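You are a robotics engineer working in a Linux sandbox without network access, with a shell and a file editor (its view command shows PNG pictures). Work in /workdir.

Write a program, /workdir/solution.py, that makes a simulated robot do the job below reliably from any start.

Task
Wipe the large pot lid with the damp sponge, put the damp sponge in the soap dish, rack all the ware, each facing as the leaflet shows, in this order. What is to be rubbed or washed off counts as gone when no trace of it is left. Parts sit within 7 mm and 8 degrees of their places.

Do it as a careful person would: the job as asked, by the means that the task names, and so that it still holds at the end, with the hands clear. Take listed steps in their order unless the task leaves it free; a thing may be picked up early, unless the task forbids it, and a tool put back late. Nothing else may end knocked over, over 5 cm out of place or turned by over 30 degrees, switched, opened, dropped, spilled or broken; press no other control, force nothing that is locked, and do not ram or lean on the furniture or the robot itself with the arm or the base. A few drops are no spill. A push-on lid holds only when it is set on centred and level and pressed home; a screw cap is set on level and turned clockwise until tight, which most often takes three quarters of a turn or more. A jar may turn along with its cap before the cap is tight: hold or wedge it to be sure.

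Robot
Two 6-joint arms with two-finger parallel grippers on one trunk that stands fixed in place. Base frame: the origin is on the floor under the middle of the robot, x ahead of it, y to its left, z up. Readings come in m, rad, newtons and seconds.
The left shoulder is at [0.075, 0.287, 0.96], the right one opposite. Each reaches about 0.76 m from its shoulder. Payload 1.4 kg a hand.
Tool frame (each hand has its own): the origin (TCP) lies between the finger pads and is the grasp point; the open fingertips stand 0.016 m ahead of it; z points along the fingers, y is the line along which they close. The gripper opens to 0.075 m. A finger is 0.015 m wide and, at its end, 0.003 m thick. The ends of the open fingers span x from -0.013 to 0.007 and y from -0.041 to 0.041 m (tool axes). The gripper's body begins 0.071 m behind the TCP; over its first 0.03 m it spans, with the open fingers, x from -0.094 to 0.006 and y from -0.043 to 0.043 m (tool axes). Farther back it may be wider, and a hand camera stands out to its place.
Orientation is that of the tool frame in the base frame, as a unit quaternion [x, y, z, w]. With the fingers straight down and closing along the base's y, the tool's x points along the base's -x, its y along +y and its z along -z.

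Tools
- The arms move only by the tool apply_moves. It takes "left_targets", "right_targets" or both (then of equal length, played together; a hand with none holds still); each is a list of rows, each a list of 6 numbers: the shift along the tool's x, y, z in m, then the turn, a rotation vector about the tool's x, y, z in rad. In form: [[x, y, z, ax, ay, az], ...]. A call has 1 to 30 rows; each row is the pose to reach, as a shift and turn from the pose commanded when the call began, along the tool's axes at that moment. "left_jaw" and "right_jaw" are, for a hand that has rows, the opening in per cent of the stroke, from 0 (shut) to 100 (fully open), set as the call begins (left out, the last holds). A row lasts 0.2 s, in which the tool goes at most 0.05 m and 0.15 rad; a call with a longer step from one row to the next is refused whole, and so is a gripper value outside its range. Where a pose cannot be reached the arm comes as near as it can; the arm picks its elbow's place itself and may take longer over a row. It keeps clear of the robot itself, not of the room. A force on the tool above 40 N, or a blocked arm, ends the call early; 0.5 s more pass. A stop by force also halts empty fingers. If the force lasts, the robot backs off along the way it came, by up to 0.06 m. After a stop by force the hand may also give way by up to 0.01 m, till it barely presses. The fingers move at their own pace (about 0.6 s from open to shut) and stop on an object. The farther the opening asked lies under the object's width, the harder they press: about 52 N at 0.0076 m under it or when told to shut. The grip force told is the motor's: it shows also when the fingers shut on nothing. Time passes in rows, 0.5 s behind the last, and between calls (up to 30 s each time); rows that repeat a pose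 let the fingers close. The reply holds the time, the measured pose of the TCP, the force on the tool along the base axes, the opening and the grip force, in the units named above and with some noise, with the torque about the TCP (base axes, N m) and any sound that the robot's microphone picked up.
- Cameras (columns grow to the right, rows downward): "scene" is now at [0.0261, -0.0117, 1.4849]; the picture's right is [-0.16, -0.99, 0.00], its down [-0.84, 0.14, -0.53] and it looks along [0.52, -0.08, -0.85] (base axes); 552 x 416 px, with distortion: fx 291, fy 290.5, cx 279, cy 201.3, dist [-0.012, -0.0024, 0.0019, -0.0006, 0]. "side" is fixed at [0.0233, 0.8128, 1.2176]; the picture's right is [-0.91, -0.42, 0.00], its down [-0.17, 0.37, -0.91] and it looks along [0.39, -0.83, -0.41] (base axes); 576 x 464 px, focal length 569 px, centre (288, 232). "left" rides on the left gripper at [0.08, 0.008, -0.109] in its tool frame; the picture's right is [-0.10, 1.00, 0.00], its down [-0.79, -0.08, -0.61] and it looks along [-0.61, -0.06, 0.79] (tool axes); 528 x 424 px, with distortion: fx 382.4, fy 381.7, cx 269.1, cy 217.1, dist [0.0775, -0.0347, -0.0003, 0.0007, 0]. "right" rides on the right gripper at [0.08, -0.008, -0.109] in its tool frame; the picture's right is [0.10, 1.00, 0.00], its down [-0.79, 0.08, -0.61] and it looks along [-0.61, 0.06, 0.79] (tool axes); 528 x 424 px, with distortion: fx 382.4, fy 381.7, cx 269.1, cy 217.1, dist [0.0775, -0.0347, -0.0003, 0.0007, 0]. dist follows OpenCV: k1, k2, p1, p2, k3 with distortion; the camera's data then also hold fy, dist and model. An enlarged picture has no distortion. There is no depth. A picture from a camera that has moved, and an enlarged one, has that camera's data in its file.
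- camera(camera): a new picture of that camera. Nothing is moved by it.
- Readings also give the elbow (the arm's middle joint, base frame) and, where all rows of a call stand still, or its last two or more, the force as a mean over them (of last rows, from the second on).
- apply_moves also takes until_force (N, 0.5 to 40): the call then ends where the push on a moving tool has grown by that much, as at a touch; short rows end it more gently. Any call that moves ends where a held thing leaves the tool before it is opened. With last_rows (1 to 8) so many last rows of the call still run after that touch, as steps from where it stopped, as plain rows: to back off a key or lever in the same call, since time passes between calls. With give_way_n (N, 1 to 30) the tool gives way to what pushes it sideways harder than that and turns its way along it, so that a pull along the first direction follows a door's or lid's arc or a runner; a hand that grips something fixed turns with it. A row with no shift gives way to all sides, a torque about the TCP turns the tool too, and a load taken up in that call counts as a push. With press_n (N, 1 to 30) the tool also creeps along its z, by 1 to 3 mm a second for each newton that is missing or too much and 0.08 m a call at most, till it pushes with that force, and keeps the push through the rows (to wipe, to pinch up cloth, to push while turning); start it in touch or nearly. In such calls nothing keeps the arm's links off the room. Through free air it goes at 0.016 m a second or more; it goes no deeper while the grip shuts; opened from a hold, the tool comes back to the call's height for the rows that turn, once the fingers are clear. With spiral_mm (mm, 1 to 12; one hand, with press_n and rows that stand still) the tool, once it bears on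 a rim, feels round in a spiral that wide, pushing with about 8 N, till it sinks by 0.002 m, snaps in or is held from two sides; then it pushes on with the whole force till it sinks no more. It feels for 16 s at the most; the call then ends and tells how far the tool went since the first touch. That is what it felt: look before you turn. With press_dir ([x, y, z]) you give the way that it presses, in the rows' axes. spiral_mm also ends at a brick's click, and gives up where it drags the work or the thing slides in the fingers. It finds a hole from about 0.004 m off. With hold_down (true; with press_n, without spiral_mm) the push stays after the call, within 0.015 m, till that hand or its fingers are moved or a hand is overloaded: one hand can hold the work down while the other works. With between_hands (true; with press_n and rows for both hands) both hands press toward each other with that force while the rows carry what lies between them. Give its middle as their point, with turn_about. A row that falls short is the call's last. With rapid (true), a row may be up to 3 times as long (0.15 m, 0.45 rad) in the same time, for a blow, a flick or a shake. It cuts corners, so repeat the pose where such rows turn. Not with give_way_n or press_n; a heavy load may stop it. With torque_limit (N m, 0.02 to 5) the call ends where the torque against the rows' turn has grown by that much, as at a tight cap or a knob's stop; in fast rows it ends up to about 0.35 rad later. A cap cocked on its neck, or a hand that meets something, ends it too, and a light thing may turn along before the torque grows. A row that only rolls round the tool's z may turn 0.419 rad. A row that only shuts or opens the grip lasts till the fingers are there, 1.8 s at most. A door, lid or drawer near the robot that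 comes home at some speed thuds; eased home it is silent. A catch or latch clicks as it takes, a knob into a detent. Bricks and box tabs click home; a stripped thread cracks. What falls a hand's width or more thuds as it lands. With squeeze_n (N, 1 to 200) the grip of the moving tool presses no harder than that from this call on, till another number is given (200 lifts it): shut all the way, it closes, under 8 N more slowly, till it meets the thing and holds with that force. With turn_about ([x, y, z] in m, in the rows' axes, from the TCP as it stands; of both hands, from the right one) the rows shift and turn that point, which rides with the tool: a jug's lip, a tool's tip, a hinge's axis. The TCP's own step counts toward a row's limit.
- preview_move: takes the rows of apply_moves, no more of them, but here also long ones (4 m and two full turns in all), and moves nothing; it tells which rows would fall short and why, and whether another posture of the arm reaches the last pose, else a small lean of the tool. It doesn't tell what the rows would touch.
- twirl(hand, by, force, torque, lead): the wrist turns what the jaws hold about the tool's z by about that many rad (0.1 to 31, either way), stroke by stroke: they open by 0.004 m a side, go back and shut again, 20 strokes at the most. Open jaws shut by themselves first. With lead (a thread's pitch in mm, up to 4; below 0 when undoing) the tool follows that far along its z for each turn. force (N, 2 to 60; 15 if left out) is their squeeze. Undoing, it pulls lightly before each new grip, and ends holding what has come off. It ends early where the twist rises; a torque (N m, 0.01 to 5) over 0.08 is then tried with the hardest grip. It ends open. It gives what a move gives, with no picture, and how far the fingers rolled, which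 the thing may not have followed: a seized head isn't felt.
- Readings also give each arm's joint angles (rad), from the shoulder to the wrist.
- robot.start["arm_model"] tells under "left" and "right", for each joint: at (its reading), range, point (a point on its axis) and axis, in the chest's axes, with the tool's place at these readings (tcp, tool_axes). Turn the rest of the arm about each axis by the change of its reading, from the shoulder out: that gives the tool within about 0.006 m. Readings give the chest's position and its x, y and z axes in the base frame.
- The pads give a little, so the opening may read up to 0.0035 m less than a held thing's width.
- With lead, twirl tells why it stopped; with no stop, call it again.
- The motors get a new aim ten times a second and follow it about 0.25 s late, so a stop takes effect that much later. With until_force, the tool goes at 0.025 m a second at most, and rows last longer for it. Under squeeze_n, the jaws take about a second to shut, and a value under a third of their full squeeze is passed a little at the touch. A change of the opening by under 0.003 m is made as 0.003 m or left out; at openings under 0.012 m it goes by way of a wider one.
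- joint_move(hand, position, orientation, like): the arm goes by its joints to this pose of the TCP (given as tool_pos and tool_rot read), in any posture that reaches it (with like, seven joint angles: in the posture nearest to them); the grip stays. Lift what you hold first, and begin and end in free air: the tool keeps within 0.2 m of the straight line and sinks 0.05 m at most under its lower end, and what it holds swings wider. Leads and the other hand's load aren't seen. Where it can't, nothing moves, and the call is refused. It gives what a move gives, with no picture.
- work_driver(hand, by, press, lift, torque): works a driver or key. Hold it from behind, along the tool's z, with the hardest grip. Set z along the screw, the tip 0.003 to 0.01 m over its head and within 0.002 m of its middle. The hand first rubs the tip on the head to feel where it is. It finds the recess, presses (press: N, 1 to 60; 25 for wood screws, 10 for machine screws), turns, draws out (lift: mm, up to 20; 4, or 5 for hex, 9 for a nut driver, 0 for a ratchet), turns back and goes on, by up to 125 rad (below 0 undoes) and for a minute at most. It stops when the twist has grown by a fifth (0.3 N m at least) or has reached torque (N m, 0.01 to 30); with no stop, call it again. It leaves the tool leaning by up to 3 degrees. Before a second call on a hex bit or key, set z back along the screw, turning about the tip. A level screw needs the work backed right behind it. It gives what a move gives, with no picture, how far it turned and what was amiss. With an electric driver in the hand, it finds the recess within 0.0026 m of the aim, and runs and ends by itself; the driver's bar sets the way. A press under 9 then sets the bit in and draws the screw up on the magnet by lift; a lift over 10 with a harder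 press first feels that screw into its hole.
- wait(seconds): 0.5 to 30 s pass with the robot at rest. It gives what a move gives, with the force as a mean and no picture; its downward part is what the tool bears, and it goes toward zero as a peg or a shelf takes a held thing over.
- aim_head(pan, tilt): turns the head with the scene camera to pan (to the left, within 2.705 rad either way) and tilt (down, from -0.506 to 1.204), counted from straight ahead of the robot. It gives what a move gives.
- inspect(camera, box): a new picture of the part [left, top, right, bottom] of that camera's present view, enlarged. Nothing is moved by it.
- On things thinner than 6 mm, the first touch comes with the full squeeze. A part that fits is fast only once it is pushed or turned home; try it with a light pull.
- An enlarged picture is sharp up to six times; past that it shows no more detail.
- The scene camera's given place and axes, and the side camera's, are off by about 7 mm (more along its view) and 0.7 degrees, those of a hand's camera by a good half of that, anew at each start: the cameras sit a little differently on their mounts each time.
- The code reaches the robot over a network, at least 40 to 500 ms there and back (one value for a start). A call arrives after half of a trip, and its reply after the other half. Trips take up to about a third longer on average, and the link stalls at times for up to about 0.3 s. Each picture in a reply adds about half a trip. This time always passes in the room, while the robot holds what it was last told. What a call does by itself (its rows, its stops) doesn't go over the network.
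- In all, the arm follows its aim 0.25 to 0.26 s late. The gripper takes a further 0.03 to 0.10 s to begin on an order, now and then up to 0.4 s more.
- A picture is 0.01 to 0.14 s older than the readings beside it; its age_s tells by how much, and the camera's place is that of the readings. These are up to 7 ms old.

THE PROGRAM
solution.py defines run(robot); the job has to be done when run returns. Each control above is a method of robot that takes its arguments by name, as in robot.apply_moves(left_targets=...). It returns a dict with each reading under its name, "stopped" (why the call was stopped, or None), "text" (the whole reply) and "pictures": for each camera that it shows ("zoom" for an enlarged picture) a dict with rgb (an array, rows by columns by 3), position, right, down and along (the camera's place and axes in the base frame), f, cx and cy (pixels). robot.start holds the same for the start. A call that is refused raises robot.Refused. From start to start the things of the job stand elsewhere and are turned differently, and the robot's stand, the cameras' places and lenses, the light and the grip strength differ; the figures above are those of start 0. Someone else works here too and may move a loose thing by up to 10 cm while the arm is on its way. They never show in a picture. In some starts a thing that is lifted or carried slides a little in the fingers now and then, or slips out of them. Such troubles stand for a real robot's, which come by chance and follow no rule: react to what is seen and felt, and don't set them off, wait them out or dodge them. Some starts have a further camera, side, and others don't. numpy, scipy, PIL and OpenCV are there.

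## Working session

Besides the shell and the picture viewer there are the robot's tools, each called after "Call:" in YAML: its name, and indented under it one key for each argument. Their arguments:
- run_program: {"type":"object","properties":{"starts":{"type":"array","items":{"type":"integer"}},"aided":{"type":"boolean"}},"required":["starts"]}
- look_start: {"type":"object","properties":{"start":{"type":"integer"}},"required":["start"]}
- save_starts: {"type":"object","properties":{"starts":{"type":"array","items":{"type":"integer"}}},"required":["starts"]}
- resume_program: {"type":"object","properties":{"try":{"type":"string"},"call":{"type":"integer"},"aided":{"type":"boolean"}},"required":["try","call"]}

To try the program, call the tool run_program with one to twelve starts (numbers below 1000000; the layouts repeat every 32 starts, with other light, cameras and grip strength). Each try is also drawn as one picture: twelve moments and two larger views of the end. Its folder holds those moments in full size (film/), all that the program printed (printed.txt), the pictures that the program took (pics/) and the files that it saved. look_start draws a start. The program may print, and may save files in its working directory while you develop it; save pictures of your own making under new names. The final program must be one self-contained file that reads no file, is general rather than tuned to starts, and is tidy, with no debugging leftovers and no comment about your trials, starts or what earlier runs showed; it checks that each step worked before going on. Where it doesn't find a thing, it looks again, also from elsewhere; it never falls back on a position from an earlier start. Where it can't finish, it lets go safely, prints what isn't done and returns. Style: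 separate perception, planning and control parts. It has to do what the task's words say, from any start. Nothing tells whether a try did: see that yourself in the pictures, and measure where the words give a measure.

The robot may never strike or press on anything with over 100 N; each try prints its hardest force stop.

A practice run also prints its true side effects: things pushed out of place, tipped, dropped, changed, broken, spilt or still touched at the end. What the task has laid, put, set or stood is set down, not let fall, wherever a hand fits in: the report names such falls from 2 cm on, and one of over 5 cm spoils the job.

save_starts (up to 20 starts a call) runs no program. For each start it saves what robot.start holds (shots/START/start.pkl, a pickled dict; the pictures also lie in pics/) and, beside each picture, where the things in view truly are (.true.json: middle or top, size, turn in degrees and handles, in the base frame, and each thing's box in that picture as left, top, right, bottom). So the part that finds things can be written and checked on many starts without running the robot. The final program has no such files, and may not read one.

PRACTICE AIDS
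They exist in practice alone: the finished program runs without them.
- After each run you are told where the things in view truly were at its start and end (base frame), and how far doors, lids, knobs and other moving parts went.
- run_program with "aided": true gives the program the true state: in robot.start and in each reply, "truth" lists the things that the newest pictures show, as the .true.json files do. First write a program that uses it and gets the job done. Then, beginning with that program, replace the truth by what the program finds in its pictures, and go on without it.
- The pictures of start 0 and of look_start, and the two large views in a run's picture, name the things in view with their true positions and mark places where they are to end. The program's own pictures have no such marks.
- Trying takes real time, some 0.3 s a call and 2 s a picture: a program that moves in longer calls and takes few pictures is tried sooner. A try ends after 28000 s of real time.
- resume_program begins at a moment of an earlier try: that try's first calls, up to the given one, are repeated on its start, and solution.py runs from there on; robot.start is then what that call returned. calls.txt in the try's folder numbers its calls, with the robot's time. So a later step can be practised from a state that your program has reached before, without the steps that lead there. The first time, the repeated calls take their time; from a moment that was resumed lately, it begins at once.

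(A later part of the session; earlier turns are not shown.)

```bash
cd /workdir && cat src/20_camera.py src/30_things.py
```

```text
# ======================================================================================
# Perception: pictures and edge fitting
# ======================================================================================

def lens_matrix(focal, centre):
    return np.array([[focal[0], 0.0, centre[0]], [0.0, focal[1], centre[1]], [0.0, 0.0, 1.0]])


class View:
    """An undistorted picture, with the pose of its camera (x right, y down, z ahead)."""

    def __init__(self, picture):
        self.focal = np.array([picture["f"], picture.get("fy", picture["f"])], float)
        self.centre = np.array([picture["cx"], picture["cy"]], float) - 0.5
        self.rgb = np.ascontiguousarray(picture["rgb"])
        self.height, self.width = self.rgb.shape[:2]
        seen = np.full((self.height, self.width), 255, np.uint8)
        if "dist" in picture:
            lens = lens_matrix(self.focal, self.centre)
            self.rgb, seen = (cv2.undistort(im, lens, np.array(picture["dist"], float)) for im in (self.rgb, seen))
        self.hidden = cv2.dilate((seen < 255).astype(np.uint8), np.ones((7, 7), np.uint8))
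        axes = Rotation.from_matrix(np.array([picture["right"], picture["down"], picture["along"]]).T)
        self.told = pose(axes.as_matrix(), picture["position"])
        self.at = self.told
        self.smooth = cv2.GaussianBlur(self.rgb.astype(np.float32), (0, 0), 0.7)

    def seen_from(self, frame):
        """The same picture with its camera's pose given in another frame."""
        view = copy(self)
        view.at = inverse(frame) @ self.at
        return view

    def project(self, points, at=None):
        """Pixels and depths of points, seen from the camera pose `at`."""
        at = self.at if at is None else at
        local = (np.asarray(points) - at[:3, 3]) @ at[:3, :3]
        return local[..., :2] / np.maximum(local[..., 2:], 1e-3) * self.focal + self.centre, local[..., 2]

    def on_level(self, pixels, z):
        """Where the rays of these pixels meet the level z."""
        flat = (np.asarray(pixels, float) - self.centre) / self.focal
        rays = np.concatenate([flat, np.ones_like(flat[..., :1])], -1) @ self.at[:3, :3].T
        return self.at[:3, 3] + rays * (z - self.at[2, 3]) / rays[..., 2:]

    def mask(self, parts, at=None):
        """The pixels that convex parts cover."""
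        out = np.zeros((self.height, self.width), np.uint8)
        for part in parts:
            pixels, depth = self.project(part, at)
            if (depth > 0.02).sum() > 2:
                hull = cv2.convexHull(np.clip(pixels[depth > 0.02], -2e4, 2e4).astype(np.float32))
                cv2.fillConvexPoly(out, np.round(hull * 16).astype(np.int32), 1, cv2.LINE_8, 4)
        return out

    def hide(self, parts, at=None, margin=4):
        self.hidden |= cv2.dilate(self.mask(parts, at), np.ones((2 * margin + 1,) * 2, np.uint8))

    def shows(self, parts):
        """The share of these parts' corners that lie in the open picture."""
        pixels = self.project(np.vstack(parts))[0]
        return (self.inside(pixels) & ~self.looked_up(self.hidden, pixels)).mean()

    def inside(self, pixels, border=6):
        return ((pixels > border) & (pixels < [self.width - 1 - border, self.height - 1 - border])).all(-1)

    @staticmethod
    def sample(image, pixels):
        pixels = np.atleast_2d(pixels).astype(np.float32)
        grid = pixels if pixels.ndim == 3 else pixels[None]
        values = cv2.remap(image, grid[..., 0], grid[..., 1], cv2.INTER_LINEAR, borderMode=cv2.BORDER_REPLICATE)
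        return values if pixels.ndim == 3 else values[0]

    @cached_property
    def grain(self):
        """The direction of the edge at each pixel, as (cos, sin) of twice its angle; short where it is faint."""
        tone = np.log(self.smooth + 15)
        dx, dy = cv2.Sobel(tone, -1, 1, 0, scale=0.125), cv2.Sobel(tone, -1, 0, 1, scale=0.125)
        xx, xy, yy = (dx * dx).sum(2), (dx * dy).sum(2), (dy * dy).sum(2)
        grain = np.dstack([xx - yy, 2 * xy]) / (xx + yy + 0.02 ** 2)[..., None]
        return cv2.GaussianBlur(grain, (0, 0), 1.0) * (self.hidden == 0)[..., None]

    def looked_up(self, mask, pixels):
        index = np.clip(np.round(pixels).astype(int), 0, [self.width - 1, self.height - 1])
        return mask[index[..., 1], index[..., 0]] > 0


def zoom_boxes(view, points, zoom):
    """Boxes, each enlarged `zoom` times, that together cover the outline of these points."""
    size = np.array([view.width, view.height])
    span = (size / zoom).astype(int)
    pixels = np.clip(view.project(points)[0], 0, size)
    low, high = pixels.min(0), pixels.max(0)
    counts = np.ceil((high - low - 8) / (span - 8)).astype(int).clip(1)
    covered, boxes = view.mask([points]), []
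    for cell in np.ndindex(*counts):
        middle = (low + high) / 2 + (cell - (counts - 1) / 2) * (span - 8)
        left, top = np.clip(middle - span / 2, 0, size - span).astype(int).tolist()
        box = [left, top, left + int(span[0]), top + int(span[1])]
        if covered[box[1]:box[3], box[0]:box[2]].mean() > 0.03:
            boxes.append(box)
    return boxes


def overhead_view(views, points, grain=0.001):
    """Pictures from one place joined into one that looks straight down and shows these points."""
    place = views[0].at[:3, 3]
    focal = place[2] / grain
    flat = focal * (place[:2] - points[:, :2])[:, ::-1] / (place[2] - points[:, 2:])
    centre, size = -flat.min(0), np.ptp(flat, axis=0).astype(int)
    axes = np.array([-Y, -X, -Z])
    rgb, seen = np.zeros((size[1], size[0], 3), np.uint8), np.zeros((size[1], size[0]), np.uint8)
    for view in views:
        warp = lens_matrix((focal, focal), centre) @ axes @ view.at[:3, :3] @ np.linalg.inv(lens_matrix(view.focal, view.centre))
        here = cv2.warpPerspective(np.pad(np.ones_like(view.hidden)[2:-2, 2:-2], 2), warp, size.tolist(), flags=cv2.INTER_NEAREST) > 0
        rgb[here], seen[here] = cv2.warpPerspective(view.rgb, warp, size.tolist())[here], 1
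    joined = View(dict(rgb=rgb, f=focal, cx=centre[0] + 0.5, cy=centre[1] + 0.5, position=place,
                       right=axes[0], down=axes[1], along=axes[2]))
    joined.hidden = cv2.dilate(1 - seen, np.ones((7, 7), np.uint8))
    return joined


def along_loops(view, loops, at, step):
    """Points every few pixels along closed lines, and the normals of their pixels."""
    starts = np.vstack([np.zeros((0, 3))] + loops)
    ends = np.vstack([np.zeros((0, 3))] + [np.roll(loop, -1, axis=0) for loop in loops])
    along = view.project(ends, at)[0] - view.project(starts, at)[0]
    lengths = np.clip(norm(along), 1e-6, 900.0)
    way = np.arange(step / 2, lengths.sum(), step)
    edge = np.searchsorted(np.cumsum(lengths), way).clip(0, len(lengths) - 1)
    share = 1 - (np.cumsum(lengths)[edge] - way) / lengths[edge]
    points = starts[edge] + (ends - starts)[edge] * share[:, None]
    normals = along[edge, ::-1] * [1, -1] / np.maximum(norm(along[edge]), 1e-6)[:, None]
    pixels, depth = view.project(points, at)
    keep = view.inside(pixels) & (depth > 0.02)
    return points[keep], normals[keep]


def outline(view, parts, at, step=3.0):
    """Points on the joint outline of convex parts, and the outward normals of their pixels."""
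    loops = []
    for part in parts:
        pixels, depth = view.project(part, at)
        if depth.min() > 0.02:
            loops.append(part[cv2.convexHull(pixels.astype(np.float32), returnPoints=False)[:, 0]])
    points, normals = along_loops(view, loops, at, step)
    pixels, covered = view.project(points, at)[0], view.mask(parts, at)
    keep = ~view.looked_up(covered, pixels + 1.5 * normals) & ~view.looked_up(covered, pixels + 2.5 * normals)
    return points[keep], normals[keep]


def strongest_edges(view, image, pixels, normals, reach, least):
    """Offsets (pixels) along the normals to the nearest strong edge, and which were found.

    In a grey image only steps from bright to dark count; in a colour image any step does.
    """
    steps = np.arange(-reach - 1, reach + 1.01, 0.5)
    profiles = view.sample(image, pixels[:, None] + steps[:, None] * normals[:, None])
    slope = profiles[:, :-2] - profiles[:, 2:]
    slope, steps = norm(slope) if slope.ndim == 3 else slope, steps[1:-1]
    peak = np.zeros_like(slope)
    peak[:, 1:-1] = slope[:, 1:-1] * ((slope[:, 1:-1] >= slope[:, :-2]) & (slope[:, 1:-1] > slope[:, 2:]))
    k = np.clip((np.sqrt(np.maximum(peak, 0)) * np.exp(-0.5 * (steps / reach) ** 2)).argmax(1), 1, len(steps) - 2)
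    rows = np.arange(len(k))
    a, b, c = slope[rows, k - 1], slope[rows, k], slope[rows, k + 1]
    return steps[k] + 0.5 * np.clip(0.5 * (a - c) / np.minimum(a - 2 * b + c, -1e-6), -1, 1), peak[rows, k] > least


def normal_slopes(view, points, normals, at):
    """How fast each pixel moves along its normal as its point moves (pixels per m)."""
    local = (points - at[:3, 3]) @ at[:3, :3]
    flat = normals * view.focal
    return np.c_[flat, -(flat * local[:, :2]).sum(1) / local[:, 2]] / local[:, 2:] @ at[:3, :3].T


@dataclass
class Fit:
    """A fitted pose, its information matrix, and how many of the looked-for edge points agree."""
    at: np.ndarray
    information: np.ndarray
    share: float
    count: int


def edge_matches(view, edges, at, reach):
    """How many edge points a model has in a picture; of those that find an edge: the points, their normals and its pixels."""
    image, points, normals = edges(view, at)
    if not len(points):
        return 0, points, normals, normals
    pixels = view.project(points, at)[0]
    offsets, found = strongest_edges(view, image, pixels, normals, reach, 5.0)
    return len(points), points[found], normals[found], (pixels + offsets[:, None] * normals)[found]


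def fit_pose(views, edges, start, expected, spread, reaches, of_camera=False):
    """The pose of a model at which its edges fall on those of pictures; or that of one camera to the model.

    edges(view, at) gives the image to search, the model's edge points and their normals.
    spread tells how far the pose may well lie from `expected` (three shifts, three turns).
    A model may look half a pixel fatter or thinner than it is, so its size tells little about its distance.
    """
    prior, fitted = np.diag(np.repeat(spread, 6 // len(spread)) ** -2.0), start

    def camera(view):
        return fitted if of_camera else inverse(fitted) @ view.at

    def linearised(view, _, points, normals, aims):
        slopes = normal_slopes(view, points, normals, camera(view))
        rows = (np.c_[-slopes, np.cross(slopes, points - fitted[:3, 3])] if of_camera
                else np.c_[slopes @ fitted[:3, :3].T, np.cross(points, slopes) @ fitted[:3, :3].T])
        misses = ((aims - view.project(points, camera(view))[0]) * normals).sum(1)
        weights = 0.3 / (1 + (misses / (0.3 * reach)) ** 2)
        fatness = 0.0 if of_camera else weights @ rows / (weights.sum() + 0.5 ** -2)
        return rows, weights[:, None] * (rows - fatness), misses

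    for reach in reaches:
        matches = [(view, *edge_matches(view, edges, camera(view), reach)) for view in views]
        sought = sum(match[1] for match in matches)
        if sought < 20:
            return Fit(start, np.zeros((6, 6)), 0.0, 0)
        for _ in range(3):
            rows, weighted, misses = (np.concatenate(column) for column in zip(*(linearised(*match) for match in matches)))
            information = weighted.T @ rows
            fitted = nudged(fitted, np.linalg.solve(information + prior, weighted.T @ misses - prior @ gap(fitted, expected)))
    agree = int((np.abs(misses) < 0.5 * reaches[-1]).sum())
    return Fit(fitted, information, agree / sought, agree)


def drainer_edges(view, at):
    points, normals = outline(view, DRAINER_WHITE, at)
    outside = view.project(points, at)[0] + 2.5 * normals
    keep = view.looked_up(view.mask(DRAINER_DARK, at), outside) & ~view.looked_up(view.hidden, outside)
    return view.smooth.min(2), points[keep], normals[keep]


def drainer_guesses(view, at, reach, rolls, count):
    """Camera poses near `at` (drainer frame) from which the white parts best match the picture."""
    def band(image):
        return cv2.GaussianBlur(image, (0, 0), 1.2) - cv2.GaussianBlur(image, (0, 0), 7.0)

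    image = band(np.log(view.smooth.min(2) + 20)) * (view.hidden == 0)
    image = cv2.copyMakeBorder(image, reach, reach, reach, reach, cv2.BORDER_CONSTANT, value=0)
    guesses = []
    for roll in rolls:
        rolled = at @ spin(Z, roll)
        scores = cv2.matchTemplate(image, band(view.mask(DRAINER_WHITE, rolled).astype(np.float32)), cv2.TM_CCORR)
        rows, columns = np.nonzero(scores == cv2.dilate(scores, np.ones((9, 9))))
        for i in np.argsort(-scores[rows, columns])[:3]:
            turn = 0.9 * np.array([rows[i] - reach, reach - columns[i], 0.0]) / view.focal[0]
            guesses.append((scores[rows[i], columns[i]], rolled @ pose(matrix(turn))))
    return [at for _, at in sorted(guesses, key=lambda g: -g[0])[:count]]


def sight_drainer(view, expected, search):
    """The pose of a hand's camera in the drainer's frame, or None; `search` also tries far from `expected`."""
    def best_from(starts):
        fits = [fit_pose([view], drainer_edges, at, expected, (0.015, 0.06), (6, 4, 3, 2, 2), True) for at in starts]
        best = max(fits, key=lambda fit: fit.share)
        return best if best.share > 0.78 and best.count > 150 else None

    return best_from([expected] + (drainer_guesses(view, expected, 55, np.linspace(-0.1, 0.1, 7), 9) if search else []))


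def sight_fingers(views, opening, expected):
    """The pose of a hand's camera in its tool frame, from the dark fingertips in several pictures."""
    darkness = 255 - np.max([view.smooth.max(2) for view in views], axis=0)

    def edges(view, at):
        points, normals = outline(view, fingertip_parts(opening), at, 2.0)
        keep = points[:, 2] > -0.0155
        return darkness, points[keep], normals[keep]

    starts = [nudged(expected, np.r_[step, 0, 0, 0]) for step in corners(*[(-0.004, 0.004)] * 3)]
    fits = [fit_pose(views[:1], edges, at, expected, (0.005, 0.008), (12, 8, 5, 3, 2, 2), True) for at in starts]
    best = max(fits, key=lambda fit: fit.share)
    return best if best.share > 0.7 else None


def locate_drainer(view):
    """The drainer's pose in the base frame from a whole scene picture, or None."""
    cell, level, half = 0.004, 0.775, 65
    xs, ys = np.arange(0.15, 1.1, cell), np.arange(-0.75, 0.75, cell)
    grid = np.stack(np.meshgrid(xs, ys, [level], indexing="ij"), -1)[:, :, 0]
    plan = view.sample(view.smooth, view.project(grid, view.told)[0])
    red, green, blue = plan.transpose(2, 0, 1)
    teal = (np.minimum(green, blue) - red > 0.2 * green + 4).astype(np.float32)
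    dark = (plan.max(2) < 0.55 * np.percentile(red, 75)).astype(np.float32) * (1 - teal)
    u, v = np.meshgrid(*[np.arange(-half, half + 1) * cell] * 2, indexing="ij")
    matches = []
    for yaw in degrees(0, 356, 4):
        x, y = u * np.cos(yaw) + v * np.sin(yaw), v * np.cos(yaw) - u * np.sin(yaw)
        tray = (abs(x) < TRAY_X) & (abs(y) < TRAY_Y - 0.007)
        around = (abs(x) < TRAY_X + 0.02) & (abs(y) < TRAY_Y + 0.02) & ~tray
        seats = (abs(x) < 0.135) & (abs(y - SLOT_Y) < 0.07)
        scores = (cv2.matchTemplate(dark, (tray * np.where(y < 0.04, 1.0, 0.2) - around).astype(np.float32), cv2.TM_CCORR)
                  + cv2.matchTemplate(teal, 4 * seats.astype(np.float32), cv2.TM_CCORR))
        i, j = np.unravel_index(scores.argmax(), scores.shape)
        matches.append((scores[i, j], shift(xs[i + half], ys[j + half], level - 0.03) @ spin(Z, yaw)))
    fits = []
    for _, guess in sorted(matches, key=lambda m: -m[0])[:4]:
        expected = inverse(guess) @ view.told
        fits += [fit_pose([view], drainer_edges, at, expected, (0.03, 0.02), (3, 3, 2, 2, 2), True)
                 for at in drainer_guesses(view, expected, 12, (-0.03, 0.0, 0.03), 2)]
    best = max(fits, key=lambda fit: fit.share)
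    return view.told @ inverse(best.at) if best.share > 0.7 else None


# ======================================================================================
# Perception: the things
# ======================================================================================

def inner_edges(view, kind, at, step):
    """The edges that show within a thing's outline; on a plate those of its wall, where that faces the camera."""
    points, normals = along_loops(view, kind.lines, at, step)
    camera = at[:3, 3]
    if kind is PLATE:
        wall = Z - points * [1.0, 1.0, 0.0] * 1.05 / norm(points[:, :2])[:, None]
        seen = np.sign(camera[2] - FLANGE_Z) * ((camera - points) * wall).sum(1) > 0.15 * norm(camera - points)
    else:
        seen = camera[2] > points[:, 2]
    return points[seen], normals[seen]


def thing_edges(kind, on_table=True, step=3.0):
    """The edge model of a kind of thing, for fit_pose.  On the table a plate's foot merges with its shadow."""
    def edges(view, at):
        found = [outline(view, kind.parts[:1] if kind is PLATE and on_table else kind.parts, at, step), inner_edges(view, kind, at, step)]
        if kind.tint == "black" and at[2, 3] > 0:
            found.append(outline(view, kind.parts[-1:], at, step / 2))
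        points, normals = (np.vstack(column) for column in zip(*found))
        keep = ~view.looked_up(view.hidden, view.project(points, at)[0])
        return view.smooth, points[keep], normals[keep]
    return edges


def edge_scores(views, edges, at, shifts=np.zeros((1, 3))):
    """How well a model's edges match pictures (0 to 1) when its pose `at` is shifted by each of `shifts`."""
    sums, count = np.zeros(len(shifts)), 0
    for view in views:
        _, points, normals = edges(view, inverse(at) @ view.at)
        if len(points) >= 20:
            pick = np.linspace(0, len(points) - 1, min(len(points), 90)).astype(int)
            (nx, ny), points = normals[pick].T, carried(at, points[pick])
            grain = np.vstack([view.sample(view.grain, view.project(points + shifts[k:k + 5000, None])[0])
                               for k in range(0, len(shifts), 5000)])
            sums, count = sums + grain[..., 0] @ (nx * nx - ny * ny) + grain[..., 1] @ (2 * nx * ny), count + len(pick)
    return sums / max(count, 1)


def tints(view):
    """Masks of the colours that things have, judged against the colour of the table."""
    tone = np.log(cv2.GaussianBlur(view.smooth, (0, 0), 1.5) + 5)
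    warm = (tone[..., 0] - tone[..., 2] > 0.2) & (tone[..., 0] > np.percentile(tone[..., 0], 50))
    red, green, blue = (tone - np.median(tone[warm], axis=0)).transpose(2, 0, 1)
    masks = {"any": np.ones_like(warm), "black": np.maximum(red + 0.4, blue) < -0.6,
             "steel": (blue - red > 0.17) & (green - red < 0.35) & (green - red > -0.03),
             "green": (green - red > 0.4) & (green - blue > 0.0), "teal": (blue - red > 0.9) & (green - red > 0.55)}
    return masks | {"pink or green": masks["green"] | (red - green > 0.08) & (blue - green > 0.12)}


def sightings(view, kind, spots, tint=None):
    """The best matches (score, pose) of a kind of thing lying at one of these spots."""
    if tint is not None:
        pixels = view.project(spots + kind.height * Z)[0]
        spots = spots[view.looked_up(tint, pixels) & view.inside(pixels)]
    cells, cell_of = np.unique(np.floor(spots / 0.06), axis=0, return_inverse=True)
    matches, edges = [], thing_edges(kind)
    for cell in range(len(cells)):
        here = spots[cell_of == cell]
        for yaw in [0.0] if kind.round else degrees(-90, 84, 6):
            scores = edge_scores([view], edges, pose(None, here.mean(0)) @ spin(Z, yaw), here - here.mean(0))
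            matches.append((scores.max(), pose(None, here[scores.argmax()]) @ spin(Z, yaw)))
    found = []
    for score, at in sorted(matches, key=lambda match: -match[0]):
        if score > 0.2 and len(found) < 2 * kind.count + 2 and all(norm(at[:3, 3] - old[:3, 3]) > 0.015 for _, old in found):
            at = fit_pose([view], edges, at, at, (0.01, 0.01, 1e-4, 1e-3, 1e-3, 0.1), (3, 2, 2)).at
            found.append((edge_scores([view], edges, at)[0], at))
    return found


def best_fit(views, edges, expected, guesses, shifts, spread):
    """The pose of a model near one of the guesses, shifted by one of the shifts; or None.  The expected pose is favoured."""
    off = np.hypot(0.05 * norm(gap(guesses, expected)[:, None, 3:]), norm(shifts))
    scores = np.array([edge_scores(views, edges, at, shifts) for at in guesses]) + 0.22 * np.exp(-0.5 * (off / 0.008) ** 2)
    guess, step = np.unravel_index(scores.argmax(), scores.shape)
    at = fit_pose(views, edges, pose(None, shifts[step]) @ guesses[guess], guesses[guess], spread, (4, 3, 2, 2)).at
    score = edge_scores(views, edges, at)[0]
    TRACE("fit", views, edges, expected, at, score)
    return at if score > 0.35 else None


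def sight_lying(view, thing, reach):
    """A lying thing's pose from a close picture, if it is within `reach` of where it was; else None."""
    steps, rises = np.linspace(-2 * reach, 2 * reach, 41), np.arange(-0.008, 0.0081, 0.001 if thing.kind is PLATE else 0.004)
    guesses = thing.at @ spin(Z, np.zeros(1) if thing.kind.round else degrees(-12, 12, 3))
    at = best_fit([view], thing_edges(thing.kind), thing.at, guesses, corners(steps, steps, rises),
                  (0.005, 0.005, 0.004, 0.012, 0.012, 0.001 if thing.kind.round else 0.3))
    return at if at is not None and norm(at[:2, 3] - thing.at[:2, 3]) < reach else None


def sight_held(views, kind, in_hand):
    """The pose of a held thing in the tool frame, from views whose poses are given in that frame; or None."""
    steps, pinch = np.arange(-0.014, 0.0141, 0.001), shift(0.0, 0.0, 0.012 if kind is PLATE else 0.006)
    tilts = spin(X, degrees(-16, 16, 4) if kind is PLATE else np.zeros(1))
    guesses = (pinch @ tilts[:, None] @ spin(Y, degrees(-24, 24, 3)) @ inverse(pinch) @ in_hand).reshape(-1, 4, 4)
    shifts = corners(steps[10:-10], (0.0,), steps[10:-10]) if kind is PLATE else corners(steps, (0.0,), steps)
    return best_fit(views, thing_edges(kind, False), in_hand, guesses, shifts, (0.004, 0.001, 0.004, 0.02, 0.02, 0.01))


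def is_seated(view, seat):
    """Whether a picture shows a thing in this seat of the drainer."""
    steps = np.arange(-0.008, 0.0081, 0.002)
    at = best_fit([view], thing_edges(seat.kind, False), seat.rest, seat.rest[None], corners(steps, steps, (-0.002, 0.0, 0.002)), (0.004, 0.05))
    return (at is not None and norm(at[:3, 3] - seat.rest[:3, 3]) < 0.007
            and angle_between(at[:3, 2], seat.rest[:3, 2]) < np.radians(8))


def yellowness(view, lid, angles, glare):
    """How much yellower the middle ring of the dome is than its borders, at these angles of the lid; NaN where unseen."""
    radii = np.array([[0.026, 0.028, 0.03], [0.045, 0.048, 0.051], [0.063, 0.065, 0.067]]).ravel()
    points = carried(lid.at @ spin(Z, angles), np.c_[radii, 0 * radii, DOME_TOP - radii ** 2 / (2 * DOME_RADIUS)])
    pixels = view.project(points)[0]
    colours = view.sample(view.smooth, pixels)
    seen = view.inside(pixels) & ~view.looked_up(view.hidden, pixels) & (colours.max(-1) < glare)
    tone = np.where(seen, np.log((colours[..., 0] + 10) / (colours[..., 2] + 10)), np.nan)
    return tone.reshape(-1, 3, 3).mean(2) @ [-0.5, 1.0, -0.5]


def find_stain(view, lid):
    """The angle of the stain's middle in the lid's frame, or None if no stain stands out."""
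    angles = degrees(0, 357, 3)
    stained = np.nan_to_num(yellowness(view, lid, angles, 245)) > 0.08
    if stained.sum() < 15:
        return None
    middle = np.angle(np.exp(1j * angles[stained]).sum())
    offsets = np.angle(np.exp(1j * (angles[stained] - middle)))
    return middle + np.percentile(offsets[np.abs(offsets) < 1.9], (4, 96)).mean()


def is_clean(view, lid):
    """Whether no trace of yellow shows on the arc about the lid's x."""
    tones = yellowness(view, lid, degrees(-54, 54, 2), np.inf)
    tones = tones[np.isfinite(tones)]
    TRACE("clean", view, tones)
    return len(tones) > 12 and np.median(tones) < 0.015


def find_things(view, drainer, known):
    """The things that lie on the table around the drainer, besides those that are known."""
    spots = drainer[:3, 3] + corners(np.arange(-0.4, 0.2, 0.0025), np.arange(-0.66, 0.66, 0.0025), (0.0,))
    spots = spots[DRAINER_SOLIDS[0].moved(drainer).distance(spots) > 0.02]
    colours = tints(view)
    matches = [(score - 0.15 * (kind is PLATE), Thing(kind, at)) for kind in set(missing_from(known))
               for score, at in sightings(view, kind, spots, colours[kind.tint]) if score > 0.48]
    things = list(known)
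    for _, thing in sorted(matches, key=lambda match: -match[0]):
        if view.shows(thing.parts) > 0.55 and thing.kind in missing_from(things) and not any(overlap(thing, old) for old in things):
            things.append(thing)
    return things[len(known):]


def overlap(a, b):
    """Whether two things cannot both be there; the sponge may lie on anything."""
    reach = sum(thing.kind.radius * (1.0 if thing.kind.round else 0.55) for thing in (a, b))
    return not (a.seat or b.seat or SPONGE in (a.kind, b.kind)) and norm(a.at[:2, 3] - b.at[:2, 3]) < 0.7 * reach


def table_front(view, drainer):
    """The x of the table's front edge, from a whole scene picture."""
    xs = drainer[0, 3] - np.arange(0.16, 0.48, 0.002)
    grid = np.stack(np.meshgrid(xs, drainer[1, 3] + np.arange(-0.5, 0.5, 0.01), [0.0], indexing="ij"), -1)[:, :, 0]
    red = np.percentile(view.sample(view.smooth, view.project(grid)[0])[..., 0], 70, axis=1)
    return xs[np.argmax(np.append(red[:-1], 0.0) < 0.7 * np.median(red[:50]))] + 0.01
```

```bash
cd /workdir && cat src/40_kinematics.py src/50_planning.py src/60_grasps.py
```

```text
# ======================================================================================
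# Kinematics and calibration
# ======================================================================================

UPPER_ARM, FOREARM, ELBOW_BEND = 0.264, np.hypot(0.245, 0.06), np.arctan2(0.06, 0.245)
SHOULDER_OUT, WRIST_LINK, WRIST_TO_TOOL = 0.02, 0.074, np.array([0.0441, 0.0, 0.1663])
JOINTS = [0, 1, 3, 4, 5, 6]  # the readings hold one more joint, which never moves
LIMITS = np.array([[-1.9, 1.9], [-1.0, 2.05], [0.035, 2.9], [-1.535, 1.535], [0.035, 3.1], [-2.059, 2.059]])
SIDE = {"left": -1.0, "right": 1.0}
TOOL_AT_ZERO = pose(np.array([[0.0, 0.0, 1.0], [0.0, 1.0, 0.0], [-1.0, 0.0, 0.0]]))


def arm_root(hand):
    """The point of the first joint's axis at shoulder height, in the base frame."""
    return np.array([0.06, -0.3 * SIDE[hand], 0.96])


def arm_frames(hand, q):
    """Shoulder and elbow points, and the frames of the wrist link and the tool, in the base frame."""
    side = SIDE[hand]
    plane = pose(None, arm_root(hand)) @ spin(Z, side * q[..., 0]) @ shift(SHOULDER_OUT, 0.0, 0.0)
    elbow = plane @ spin(Y, q[..., 1]) @ shift(0.0, 0.0, UPPER_ARM)
    wrist = elbow @ spin(Y, q[..., 2] - np.pi / 2) @ shift(0.245, 0.0, 0.06) @ spin(Y, q[..., 3])
    tool = (wrist @ shift(WRIST_LINK, 0.0, 0.0) @ spin(Z, side * (np.pi / 2 - q[..., 4])) @ spin(X, side * q[..., 5])
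            @ TOOL_AT_ZERO @ pose(None, WRIST_TO_TOOL))
    return plane[..., :3, 3], elbow[..., :3, 3], wrist, tool


def forward(hand, q):
    return arm_frames(hand, np.asarray(q, float))[3]


def backward(hand, T):
    """Joint angles (elbow up) for tool poses in the base frame, and the reach to spare (m)."""
    side, x, z = SIDE[hand], T[..., :3, 0], T[..., :3, 2]
    wrist = T[..., :3, 3] - T[..., :3, :3] @ WRIST_TO_TOOL - arm_root(hand)
    yaw = np.arctan2(wrist[..., 1], wrist[..., 0])
    c, s = np.cos(yaw), np.sin(yaw)
    aside = np.arcsin(np.clip(z[..., 1] * c - z[..., 0] * s, -1, 1))
    pitch = np.arctan2(-z[..., 2], z[..., 0] * c + z[..., 1] * s)
    out = np.hypot(wrist[..., 0], wrist[..., 1]) - SHOULDER_OUT - WRIST_LINK * np.cos(pitch)
    up = wrist[..., 2] + WRIST_LINK * np.sin(pitch)
    span = np.hypot(out, up)
    bend = np.arccos(np.clip((span ** 2 - UPPER_ARM ** 2 - FOREARM ** 2) / (2 * UPPER_ARM * FOREARM), -1, 1))
    shoulder = np.arctan2(out, up) - np.arctan2(FOREARM * np.sin(bend), UPPER_ARM + FOREARM * np.cos(bend))
    nod = (pitch - shoulder - bend - ELBOW_BEND + 1.5 * np.pi) % (2 * np.pi) - np.pi
    unrolled = -np.stack([np.sin(pitch) * c, np.sin(pitch) * s, np.cos(pitch)], -1)
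    roll = np.arctan2((np.cross(unrolled, x) * z).sum(-1), (unrolled * x).sum(-1))
    q = np.stack([side * yaw, shoulder, bend + ELBOW_BEND, nod, np.pi / 2 - side * aside, side * roll], -1)
    return q, UPPER_ARM + FOREARM - span


def gravity_loads(q):
    """Rough torques of the arm's own weight on its joints (N m)."""
    pitch = q[..., 1] + q[..., 2] + q[..., 3] - np.pi / 2
    wrist = (0.78 + 0.54 * np.sin(q[..., 4])) * np.cos(pitch)
    elbow = wrist + 17.7 * FOREARM * np.sin(q[..., 1] + q[..., 2] - ELBOW_BEND)
    none = np.zeros_like(pitch)
    return np.stack([none, elbow + 29.4 * UPPER_ARM * np.sin(q[..., 1]), elbow, wrist,
                     0.54 * np.cos(q[..., 4]) * np.sin(pitch), none], -1)


class Calibration:
    """Where an arm truly is for given joint readings, learnt from what its camera sights.

    Unknowns: the pose of the arm's foot, joint offsets, joint sag and the camera's mount.
    """

    SPREAD = np.r_[[0.01] * 3, [0.02] * 3, [0.03] * 6, 1e-6, 0.001, 0.002, 0.006, 0.02, 1e-6, [0.005] * 3, [0.008] * 3]
    USUAL = np.r_[np.zeros(12), 0.0, 0.0005, 0.001, 0.006, 0.02, 0.0, np.zeros(6)]
    PLAY = np.diag([0.0008] * 3 + [0.003] * 3) ** 2

    def __init__(self, hand, base, mount):
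        self.hand, self.base, self.nominal_mount = hand, base, mount
        self.values = self.USUAL.copy()
        self.sightings, self.mount_fit = [], None

    def foot(self, values=None):
        """The transform from the base frame to the world, as this arm stands in it."""
        values = self.values if values is None else values
        root = pose(None, arm_root(self.hand))
        return self.base @ nudged(root, values[:6]) @ inverse(root)

    def mount(self, values=None):
        return nudged(self.nominal_mount, (self.values if values is None else values)[18:])

    def true_joints(self, q, values=None):
        values = self.values if values is None else values
        return q + values[6:12] + values[12:18] * gravity_loads(q)

    def tool(self, q, values=None):
        """The tool's pose in the world for joint readings."""
        return self.foot(values) @ forward(self.hand, self.true_joints(np.asarray(q, float), values))

    def joints(self, T):
        """Joint readings for tool poses in the world, and the reach to spare (m)."""
        true, spare = backward(self.hand, inverse(self.foot()) @ T)
        q = 2 * true - self.true_joints(true)
        return q + true - self.true_joints(q), spare

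    def add(self, q, fit, drainer):
        """Learn from the camera's pose as fitted in the drainer's frame."""
        turn = np.kron(np.eye(2), drainer[:3, :3])
        covariance = turn @ np.linalg.inv(fit.information + np.eye(6)) @ turn.T + self.PLAY
        self.sightings.append((q, drainer @ fit.at, np.linalg.cholesky(np.linalg.inv(covariance)).T))
        self.solve()

    def residuals(self, values):
        """Weighted misses: six for each sighting, then those of the mount and of the usual values."""
        out = []
        if self.sightings:
            q, seen, weights = (np.array(column) for column in zip(*self.sightings))
            out.append((weights @ gap(self.tool(q, values) @ self.mount(values), seen)[..., None]).ravel())
        if self.mount_fit:
            covariance = np.linalg.inv(self.mount_fit.information + np.eye(6)) + np.diag([0.0003] * 3 + [0.001] * 3) ** 2
            out.append(np.linalg.cholesky(np.linalg.inv(covariance)).T @ gap(self.mount(values), self.mount_fit.at))
        return np.concatenate(out + [(values - self.USUAL) / self.SPREAD])

    def solve(self):
        """Least squares in which sightings that disagree with the rest count less."""
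        count = 6 * len(self.sightings)
        for round_ in range(4):
            now = self.residuals(self.values)
            slopes = np.array([self.residuals(self.values + step) - now for step in np.diag(self.SPREAD * 1e-3)]).T * 1e3
            trust = np.ones(len(now))
            if round_:
                trust[:count] = np.repeat(1 / np.maximum(norm(now[:count].reshape(-1, 6)) / 4, 1), 6)
            self.values = self.values - np.linalg.lstsq(slopes * trust[:, None], now * trust, rcond=None)[0] * self.SPREAD
# ======================================================================================
# Planning: clearance, reach and routes
# ======================================================================================

LINK_RADIUS, FAR = 0.036, 0.05


def clearance(points, solids):
    """The least distance of each set of points (..., n, 3) from the solids, up to FAR."""
    sets = points.reshape((-1,) + points.shape[-2:])
    low, high, least = sets.min(1), sets.max(1), np.full(len(sets), FAR + LINK_RADIUS)
    for solid in solids:
        hull = solid.hull()
        near = norm(np.maximum(np.maximum(hull.min(0) - high, low - hull.max(0)), 0.0)) < least
        if near.any():
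            least[near] = np.minimum(least[near], solid.distance(sets[near]).min(1))
    return least.reshape(points.shape[:-2])


def off_segment(points, a, b):
    """The least distance of each set of points from its segment."""
    a, along = a[..., None, :], (b - a)[..., None, :]
    share = np.clip(((points - a) * along).sum(-1) / (along ** 2).sum(-1), 0.0, 1.0)
    return norm(points - a - share[..., None] * along).min(-1)


def link(a, b):
    axis = np.cross(Z, b - a)
    return Solid(pose(matrix(axis / max(norm(axis), 1e-9) * angle_between(Z, b - a)), (a + b) / 2),
                 (LINK_RADIUS, norm(b - a) / 2 + LINK_RADIUS))


def robot_solids(base):
    """The robot's deck, the feet of its arms and its mast."""
    solids = [block((-0.4, 0.16), (-0.46, 0.46), (0.0, 0.865)), drum(0.05, 0.8, 1.6)]
    return [s.moved(base) for s in solids + [drum(0.055, 0.8, 1.0, arm_root(hand)[:2]) for hand in HANDS]]


def arm_solids(calibration, q, opening):
    shoulder, elbow, wrist, tool = arm_frames(calibration.hand, calibration.true_joints(q))
    solids = [link(shoulder, elbow), link(elbow, wrist[:3, 3]), link(wrist[:3, 3], tool[:3, 3] - tool[:3, :3] @ WRIST_TO_TOOL)]
    hand = [block((-0.096, 0.006), (-0.043, 0.043), (-0.09, -0.058)), block((-0.096, -0.013), (-0.032, 0.032), (-0.2, -0.09)),
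            block((-0.013, 0.105), (-0.022, 0.022), (-0.14, -0.104))]
    for (front, _, _), (back, x, thickness) in zip(FINGER_SECTIONS[::2], FINGER_SECTIONS[2::2]):
        hand.append(block((x, 0.007), (-opening / 2 - thickness, opening / 2 + thickness), (back, front)))
    return [s.moved(calibration.foot()) for s in solids + [s.moved(tool) for s in hand]]


class Planner:
    """Reach, clearance and routes for one arm among given solids; mishaps are tool poses at which something failed."""

    def __init__(self, calibration, solids, mishaps=()):
        self.calibration, self.solids, self.mishaps = calibration, solids, mishaps
        self.random = np.random.default_rng(0)

    def ease(self, T):
        """How far tool poses lie within the arm's limits (rad; below zero is out of reach)."""
        q, spare = self.calibration.joints(T)
        bend = np.sign(spare) * np.sqrt(15.0 * np.abs(spare)) - 0.2
        wrist = np.pi / 2 - 0.12 - np.abs(q[..., 4] - np.pi / 2)
        return np.minimum(np.minimum(q - LIMITS[:, 0], LIMITS[:, 1] - q).min(-1) - 0.02, np.minimum(bend, wrist))

    def room_at(self, q, body):
        """The clearance of the arm and of `body` (points in the tool frame) at joint readings."""
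        shoulder, elbow, wrist, tool = arm_frames(self.calibration.hand, self.calibration.true_joints(q))
        foot, wrist, points = self.calibration.foot(), wrist[..., :3, 3], carried(tool, body)
        knuckle = tool[..., :3, 3] - tool[..., :3, :3] @ WRIST_TO_TOOL
        spine = np.stack([wrist + share * (elbow - wrist) for share in (0.0, 0.15, 0.3, 0.5)]
                         + [knuckle, (wrist + knuckle) / 2], -2)
        front = points[..., body[:, 2] > -0.15, :]
        own = np.minimum(off_segment(front, shoulder, elbow) - 0.06, off_segment(front, elbow, wrist) - 0.04)
        return np.minimum.reduce([clearance(carried(foot, points), self.solids), np.where(own < 0, own, FAR),
                                  clearance(carried(foot, spine), self.solids) - LINK_RADIUS])

    def room(self, T, body):
        return self.room_at(self.calibration.joints(T)[0], body)

    def route(self, start, goal, body):
        """Corner points in joint space of a short way that keeps its distance."""
        ends = np.array([start, goal])
        margins = np.minimum(self.room_at(ends, body), 0.03)
        tools = self.calibration.tool(ends)
        lifted = [[q for q, T in zip(self.calibration.joints(raised)[0], raised) if self.ease(T) > 0] + [end]
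                  for end, tool in zip(ends, tools)
                  for raised in [np.array([shift(0.0, 0.0, up) @ tool @ shift(0.0, 0.0, -back)
                                           for up in (0.03, 0.07, 0.12) for back in (0.0, 0.05)])]]
        for count, spread in ((1, 0.0), (40, 0.25), (80, 0.45), (160, 0.7), (300, 0.9)):
            first, last = (np.array(qs)[self.random.integers(len(qs), size=count)] if spread else end[None]
                           for qs, end in zip(lifted, ends))
            middle = (first + last) / 2 + spread * self.random.normal(size=(count, 6)) * [0.5, 0.7, 0.7, 1, 1, 1]
            middle = np.clip(middle, [-1.8, -0.6, 0.5, -1.5, 0.2, -2.0], LIMITS[:, 1] - [0.1, 0.1, 0.3, 0.04, 0.17, 0.05])
            ways = np.stack(np.broadcast_arrays(start, first, middle if spread else (first + last) / 2, last, goal), 1)
            for way in ways[np.argsort(norm(np.diff(ways, axis=1)).sum(1))]:
                qs = np.vstack([start, subdivided(self.calibration.hand, way, 0.02, 0.08)])
                moved = np.r_[0.0, np.cumsum(norm(np.diff(self.calibration.tool(qs)[:, :3, 3], axis=0)))]
                needed = np.minimum(np.minimum(margins[0] + 0.15 * moved, margins[1] + 0.15 * (moved[-1] - moved)), 0.03) - 0.004
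                if all((self.room_at(qs[part], body) > needed[part]).all() for part in (np.s_[::4], np.s_[:])):
                    return way
        raise Trouble("no clear way for the arm")


def subdivided(hand, way, length, angle):
    """Joint readings along a way (its start left out) in steps of at most this length and angle."""
    out = []
    for a, b in zip(way, way[1:]):
        probe = forward(hand, np.linspace(a, b, 9))
        steps = gap(probe[1:], probe[:-1]) * 8
        count = max(norm(steps[:, :3]).max() / length, norm(steps[:, 3:]).max() / angle, np.abs(b - a).max() / angle)
        out += list(np.linspace(a, b, int(np.ceil(count)) + 1)[1:])
    return np.array(out or [way[-1]])


def viewpoints(planner, aims, margin):
    """Tool poses, within reach and clear by the margin, from which the hand's camera looks down at one of the aims."""
    n, draw = 4000, planner.random.uniform
    tools = tool_pose(np.zeros(3), draw(-1.6, 1.6, n), draw(-0.5, 0.9, n), draw(-1.9, 1.9, n))
    cameras = tools @ planner.calibration.mount()
    sight = cameras[:, :3, 2] - 0.25 * cameras[:, :3, 1]
    tools[:, :3, 3] = planner.random.choice(aims, n) - sight * draw(0.2, 0.36, (n, 1)) - cameras[:, :3, 3]
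    tools = tools[(sight[:, 2] < -0.5) & (planner.ease(tools) > 0.05)]
    return tools[planner.room(tools, hand_points(STROKE)) > margin] if len(tools) else tools


def loftiest(planner, tools):
    """The one of these tool poses that has the camera highest, with little roll of the wrist."""
    heights = (tools @ planner.calibration.mount())[:, 2, 3]
    return tools[np.argmax(heights - 0.05 * np.abs(planner.calibration.joints(tools)[0][:, 5]))]


def looking_pose(planner, drainer, visited):
    """A tool pose with a good view of the drainer, in a posture unlike those visited."""
    aims = carried(drainer, corners(np.linspace(-0.06, 0.03, 8), np.linspace(-0.06, 0.1, 12), (0.04,)))
    tools = viewpoints(planner, aims, 0.045 if len(visited) < 2 else 0.035)
    if not len(tools):
        raise Trouble("there is no place from which to look at the drainer")
    if not visited:
        return loftiest(planner, tools)
    return tools[norm((planner.calibration.joints(tools)[0][:, None] - visited) * [3, 2, 1.5, 1, 1, 0.6]).min(1).argmax()]


# ======================================================================================
# Planning: grasps and the ways into the seats
# ======================================================================================

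LOOK_BACK, NEAR_BACK, LOOK_HEIGHT, LIFT = 0.11, 0.04, 0.105, 0.06


@dataclass
class Handling:
    """How a kind of thing is taken; grasps and holds are tool poses in the thing's frame."""
    grasps: np.ndarray  # as the fingers shut
    holds: np.ndarray  # once the thing hangs in them
    costs: np.ndarray
    jaw: float  # the opening on the way in
    widths: tuple  # the openings that tell that it is held
    release: float  # the opening that lets it go
    squeeze: float
    bite: float = 0.0  # the least opening at which the first touch is deep enough


def from_above(height, leans, best, *rest):
    """Grasps that pinch a thing's axis at this height, with the hand leaning by these degrees."""
    grasps = tool_pose(height * Z, 0.0, np.radians(leans)) @ shift(0.0, 0.0, -0.006)
    return Handling(grasps, grasps, np.abs(np.array(leans) - best) / 90, *rest)


def by_flange():
    """A plate is pinched by its flange from the side; as it is lifted it lines up with the fingers."""
    tips, rolls = shift(0.0, 0.0, -FINGER_TIP), np.tile([-np.pi / 2, np.pi / 2], 3)
    slopes = np.repeat(np.radians([27, 30, 33]), 2)
    return Handling(tool_pose((-0.0575, 0.0, 0.0117), 0.0, np.pi / 2 - slopes, rolls) @ tips,
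                    tool_pose((-0.064, 0.0, FLANGE_Z), 0.0, np.pi / 2, rolls) @ tips,
                    np.repeat([0.0, 0.35, 1.0], 2), 0.016, (0.0008, 0.009), 0.012, 50.0, 0.0053)


LEANS = range(-20, 61, 10)
BY_KNOB = from_above(0.031, (-39, -35, -30, -25, 0, 20, 35, 45, 52, 58), -35, 0.06, (0.024, 0.034), 0.046, 50.0)
HANDLING = {SPONGE: from_above(0.02, range(-20, 41, 10), 0, STROKE, (0.015, 0.06), 0.064, 10.0),
            LARGE_LID: BY_KNOB, SMALL_LID: BY_KNOB, PLATE: by_flange(),
            TUMBLER: from_above(0.064, LEANS, 15, STROKE, (0.043, 0.057), 0.062, 40.0),
            BOWL: from_above(0.021, LEANS, 15, STROKE, (0.052, 0.066), 0.069, 40.0),
            CADDY: from_above(0.072, LEANS, 15, STROKE, (0.047, 0.06), 0.066, 40.0)}


def spins_of(kind):
    """The turns about its own axis that leave a thing as it is."""
    return spin(Z, degrees(0, 355, 7.5 if kind.round else 180))


def ways_to_take(grasps):
    """For each grasp the tool poses from which to look, halfway, near, at the thing, and lifted."""
    back = grasps @ shift(0.0, 0.0, -LOOK_BACK)
    lowest = carried(back, hand_points(0.03))[..., 2].min(-1)
    look, near = shift(0.0, 0.0, np.maximum(LOOK_HEIGHT - lowest, 0.0)) @ back, grasps @ shift(0.0, 0.0, -NEAR_BACK)
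    return np.stack([look, (look + near) / 2, near, grasps, shift(0.0, 0.0, LIFT) @ grasps], -3)


def ways_to_stand(seat, holds):
    """Tool poses (hovering, lined up, seated, withdrawn) that stand a held thing on a seat, and their costs."""
    if seat.kind is PLATE:
        pinch = holds @ shift(0.0, 0.0, FINGER_TIP)
        tilt = np.c_[np.zeros((len(holds), 3)), np.cross(Z, pinch[:, :3, 2]) * np.radians(28)]
        holds = nudged(pinch, tilt) @ shift(0.0, 0.0, -FINGER_TIP)
    seated, above = seat.at @ holds[:, None], seat.ridge - seat.at[2, 3]
    ways = [shift(0.0, 0.0, above + 0.04) @ seated, shift(0.0, 0.0, above + 0.015) @ seated, seated, seated @ shift(0.0, 0.0, -0.06)]
    return np.stack(ways, 2), 0.0


def ways_to_ring(seat, holds):
    """The same for the cutlery cup: tipped toward the hand, it dips the low edge of its foot into the ring and slides home.

    Where the reach is short, it goes all the way down tipped, and rights itself.
    """
    outward = (holds[:, None, :3, 2] - holds[:, None, :3, 0]) * [1, 1, 0]
    outward, last = outward / norm(outward)[..., None], degrees(0, 12, 6)

    def tipped(angles, out, up):
        rise = np.outer(up + seat.kind.radius * np.sin(angles), Z)
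        return seat.at @ pose(matrix(np.cross(outward, Z) * angles[:, None]), out * outward + rise) @ holds[:, None]

    first, above, seated = np.full(len(last), np.radians(13)), seat.ridge - seat.at[2, 3], tipped(last, 0.0, 0.0)
    ways = [tipped(first, 0.005, above + 0.04), tipped(first, 0.005, above + 0.012), tipped(first, 0.005, above - 0.008),
            tipped(first, -0.008, above - 0.011), tipped((first + last) / 2, -0.004, above - 0.02), seated, seated @ shift(0.0, 0.0, -0.06)]
    return np.stack(ways, 2), 6 * last


def ways_to_slot(seat, holds):
    """The same for a lid or plate: its rim dips between the wires, it is put upright, and it goes down.

    Where the reach is short, it leans in the slot; a plate also turns in the fingers, so the hand may lean more.
    """
    flange = seat.at @ shift(0.0, 0.0, FLANGE_Z if seat.kind is PLATE else 0.0)
    middle, rear = flange[:3, 3], flange[:3, 2] * (1 if seat.kind is PLATE else -1)
    leans = degrees(3, 33, 5) if seat.kind is PLATE else degrees(3, 9, 3)
    play, axis = np.minimum(leans, 0.06 if seat.kind is PLATE else np.inf), np.cross(rear, Z)
    foot, pinch = pose(None, middle - seat.kind.radius * Z), shift(0.0, 0.0, 0.012)
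    leaning = foot @ spin(axis, play) @ inverse(foot) @ seat.at @ holds[:, None] @ pinch
    seated = nudged(leaning, np.outer(leans - play, np.r_[0, 0, 0, axis])) @ inverse(pinch)
    rim = carried(seated @ inverse(holds[:, None]) @ inverse(seat.at) @ flange, circle(seat.kind.radius, 0.0, 96))
    tip = np.take_along_axis(rim, rim[..., 2].argmin(-1)[..., None, None], -2)[..., 0, :]
    across = (middle - tip) @ rear - 0.006
    dipped = pose(None, across[..., None] * rear + (WIRE_Z - 0.009 - tip[..., 2:]) * Z) @ seated
    ways = [shift(0.0, 0.0, 0.055) @ dipped, shift(0.0, 0.0, 0.025) @ dipped, dipped,
            shift(0.0, 0.0, WIRE_Z - 0.011 - foot[2, 3]) @ seated, seated, seated @ shift(0.0, 0.0, -0.05)]
    return np.stack(ways, 2), 2.5 * (leans - leans[0])


def merits(planner, ways, opening):
    """How good each way is, up to 3, by reach, clearance and past failures; minus infinity where it cannot be gone."""
    ease = planner.ease(ways).min(-1)
    room = np.full(ease.shape, -1.0)
    room[ease > 0] = planner.room(ways[ease > 0], hand_points(opening)).min(-1)
    failures = sum((norm(((ways - T) * [0.04, 0.04, 0.04, 1.0]).reshape(ways.shape[:-2] + (16,))) < 0.012).any(-1) for T in planner.mishaps)
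    return np.where(room > 0.002, np.minimum(ease / 0.3, 1.0) + 2 * np.minimum(room / 0.018, 1.0) - 0.6 * failures, -np.inf)


def ways_to_seat(planner, seat, holds):
    """For each hold, the merit and the tool poses of the best way to bring the thing to its seat."""
    if seat.any_way_round:
        scores, ways = ways_to_seat(planner, replace(seat, any_way_round=False), spins_of(seat.kind) @ holds[0])
        return np.full(len(holds), scores.max()), [ways[scores.argmax()]] * len(holds)
    ways, costs = {WIRE_Z: ways_to_slot, RING_TOP: ways_to_ring}.get(seat.ridge, ways_to_stand)(seat, holds)
    scores = merits(planner, ways, HANDLING[seat.kind].release) - costs
    return scores.max(1), ways[np.arange(len(holds)), scores.argmax(1)]
```

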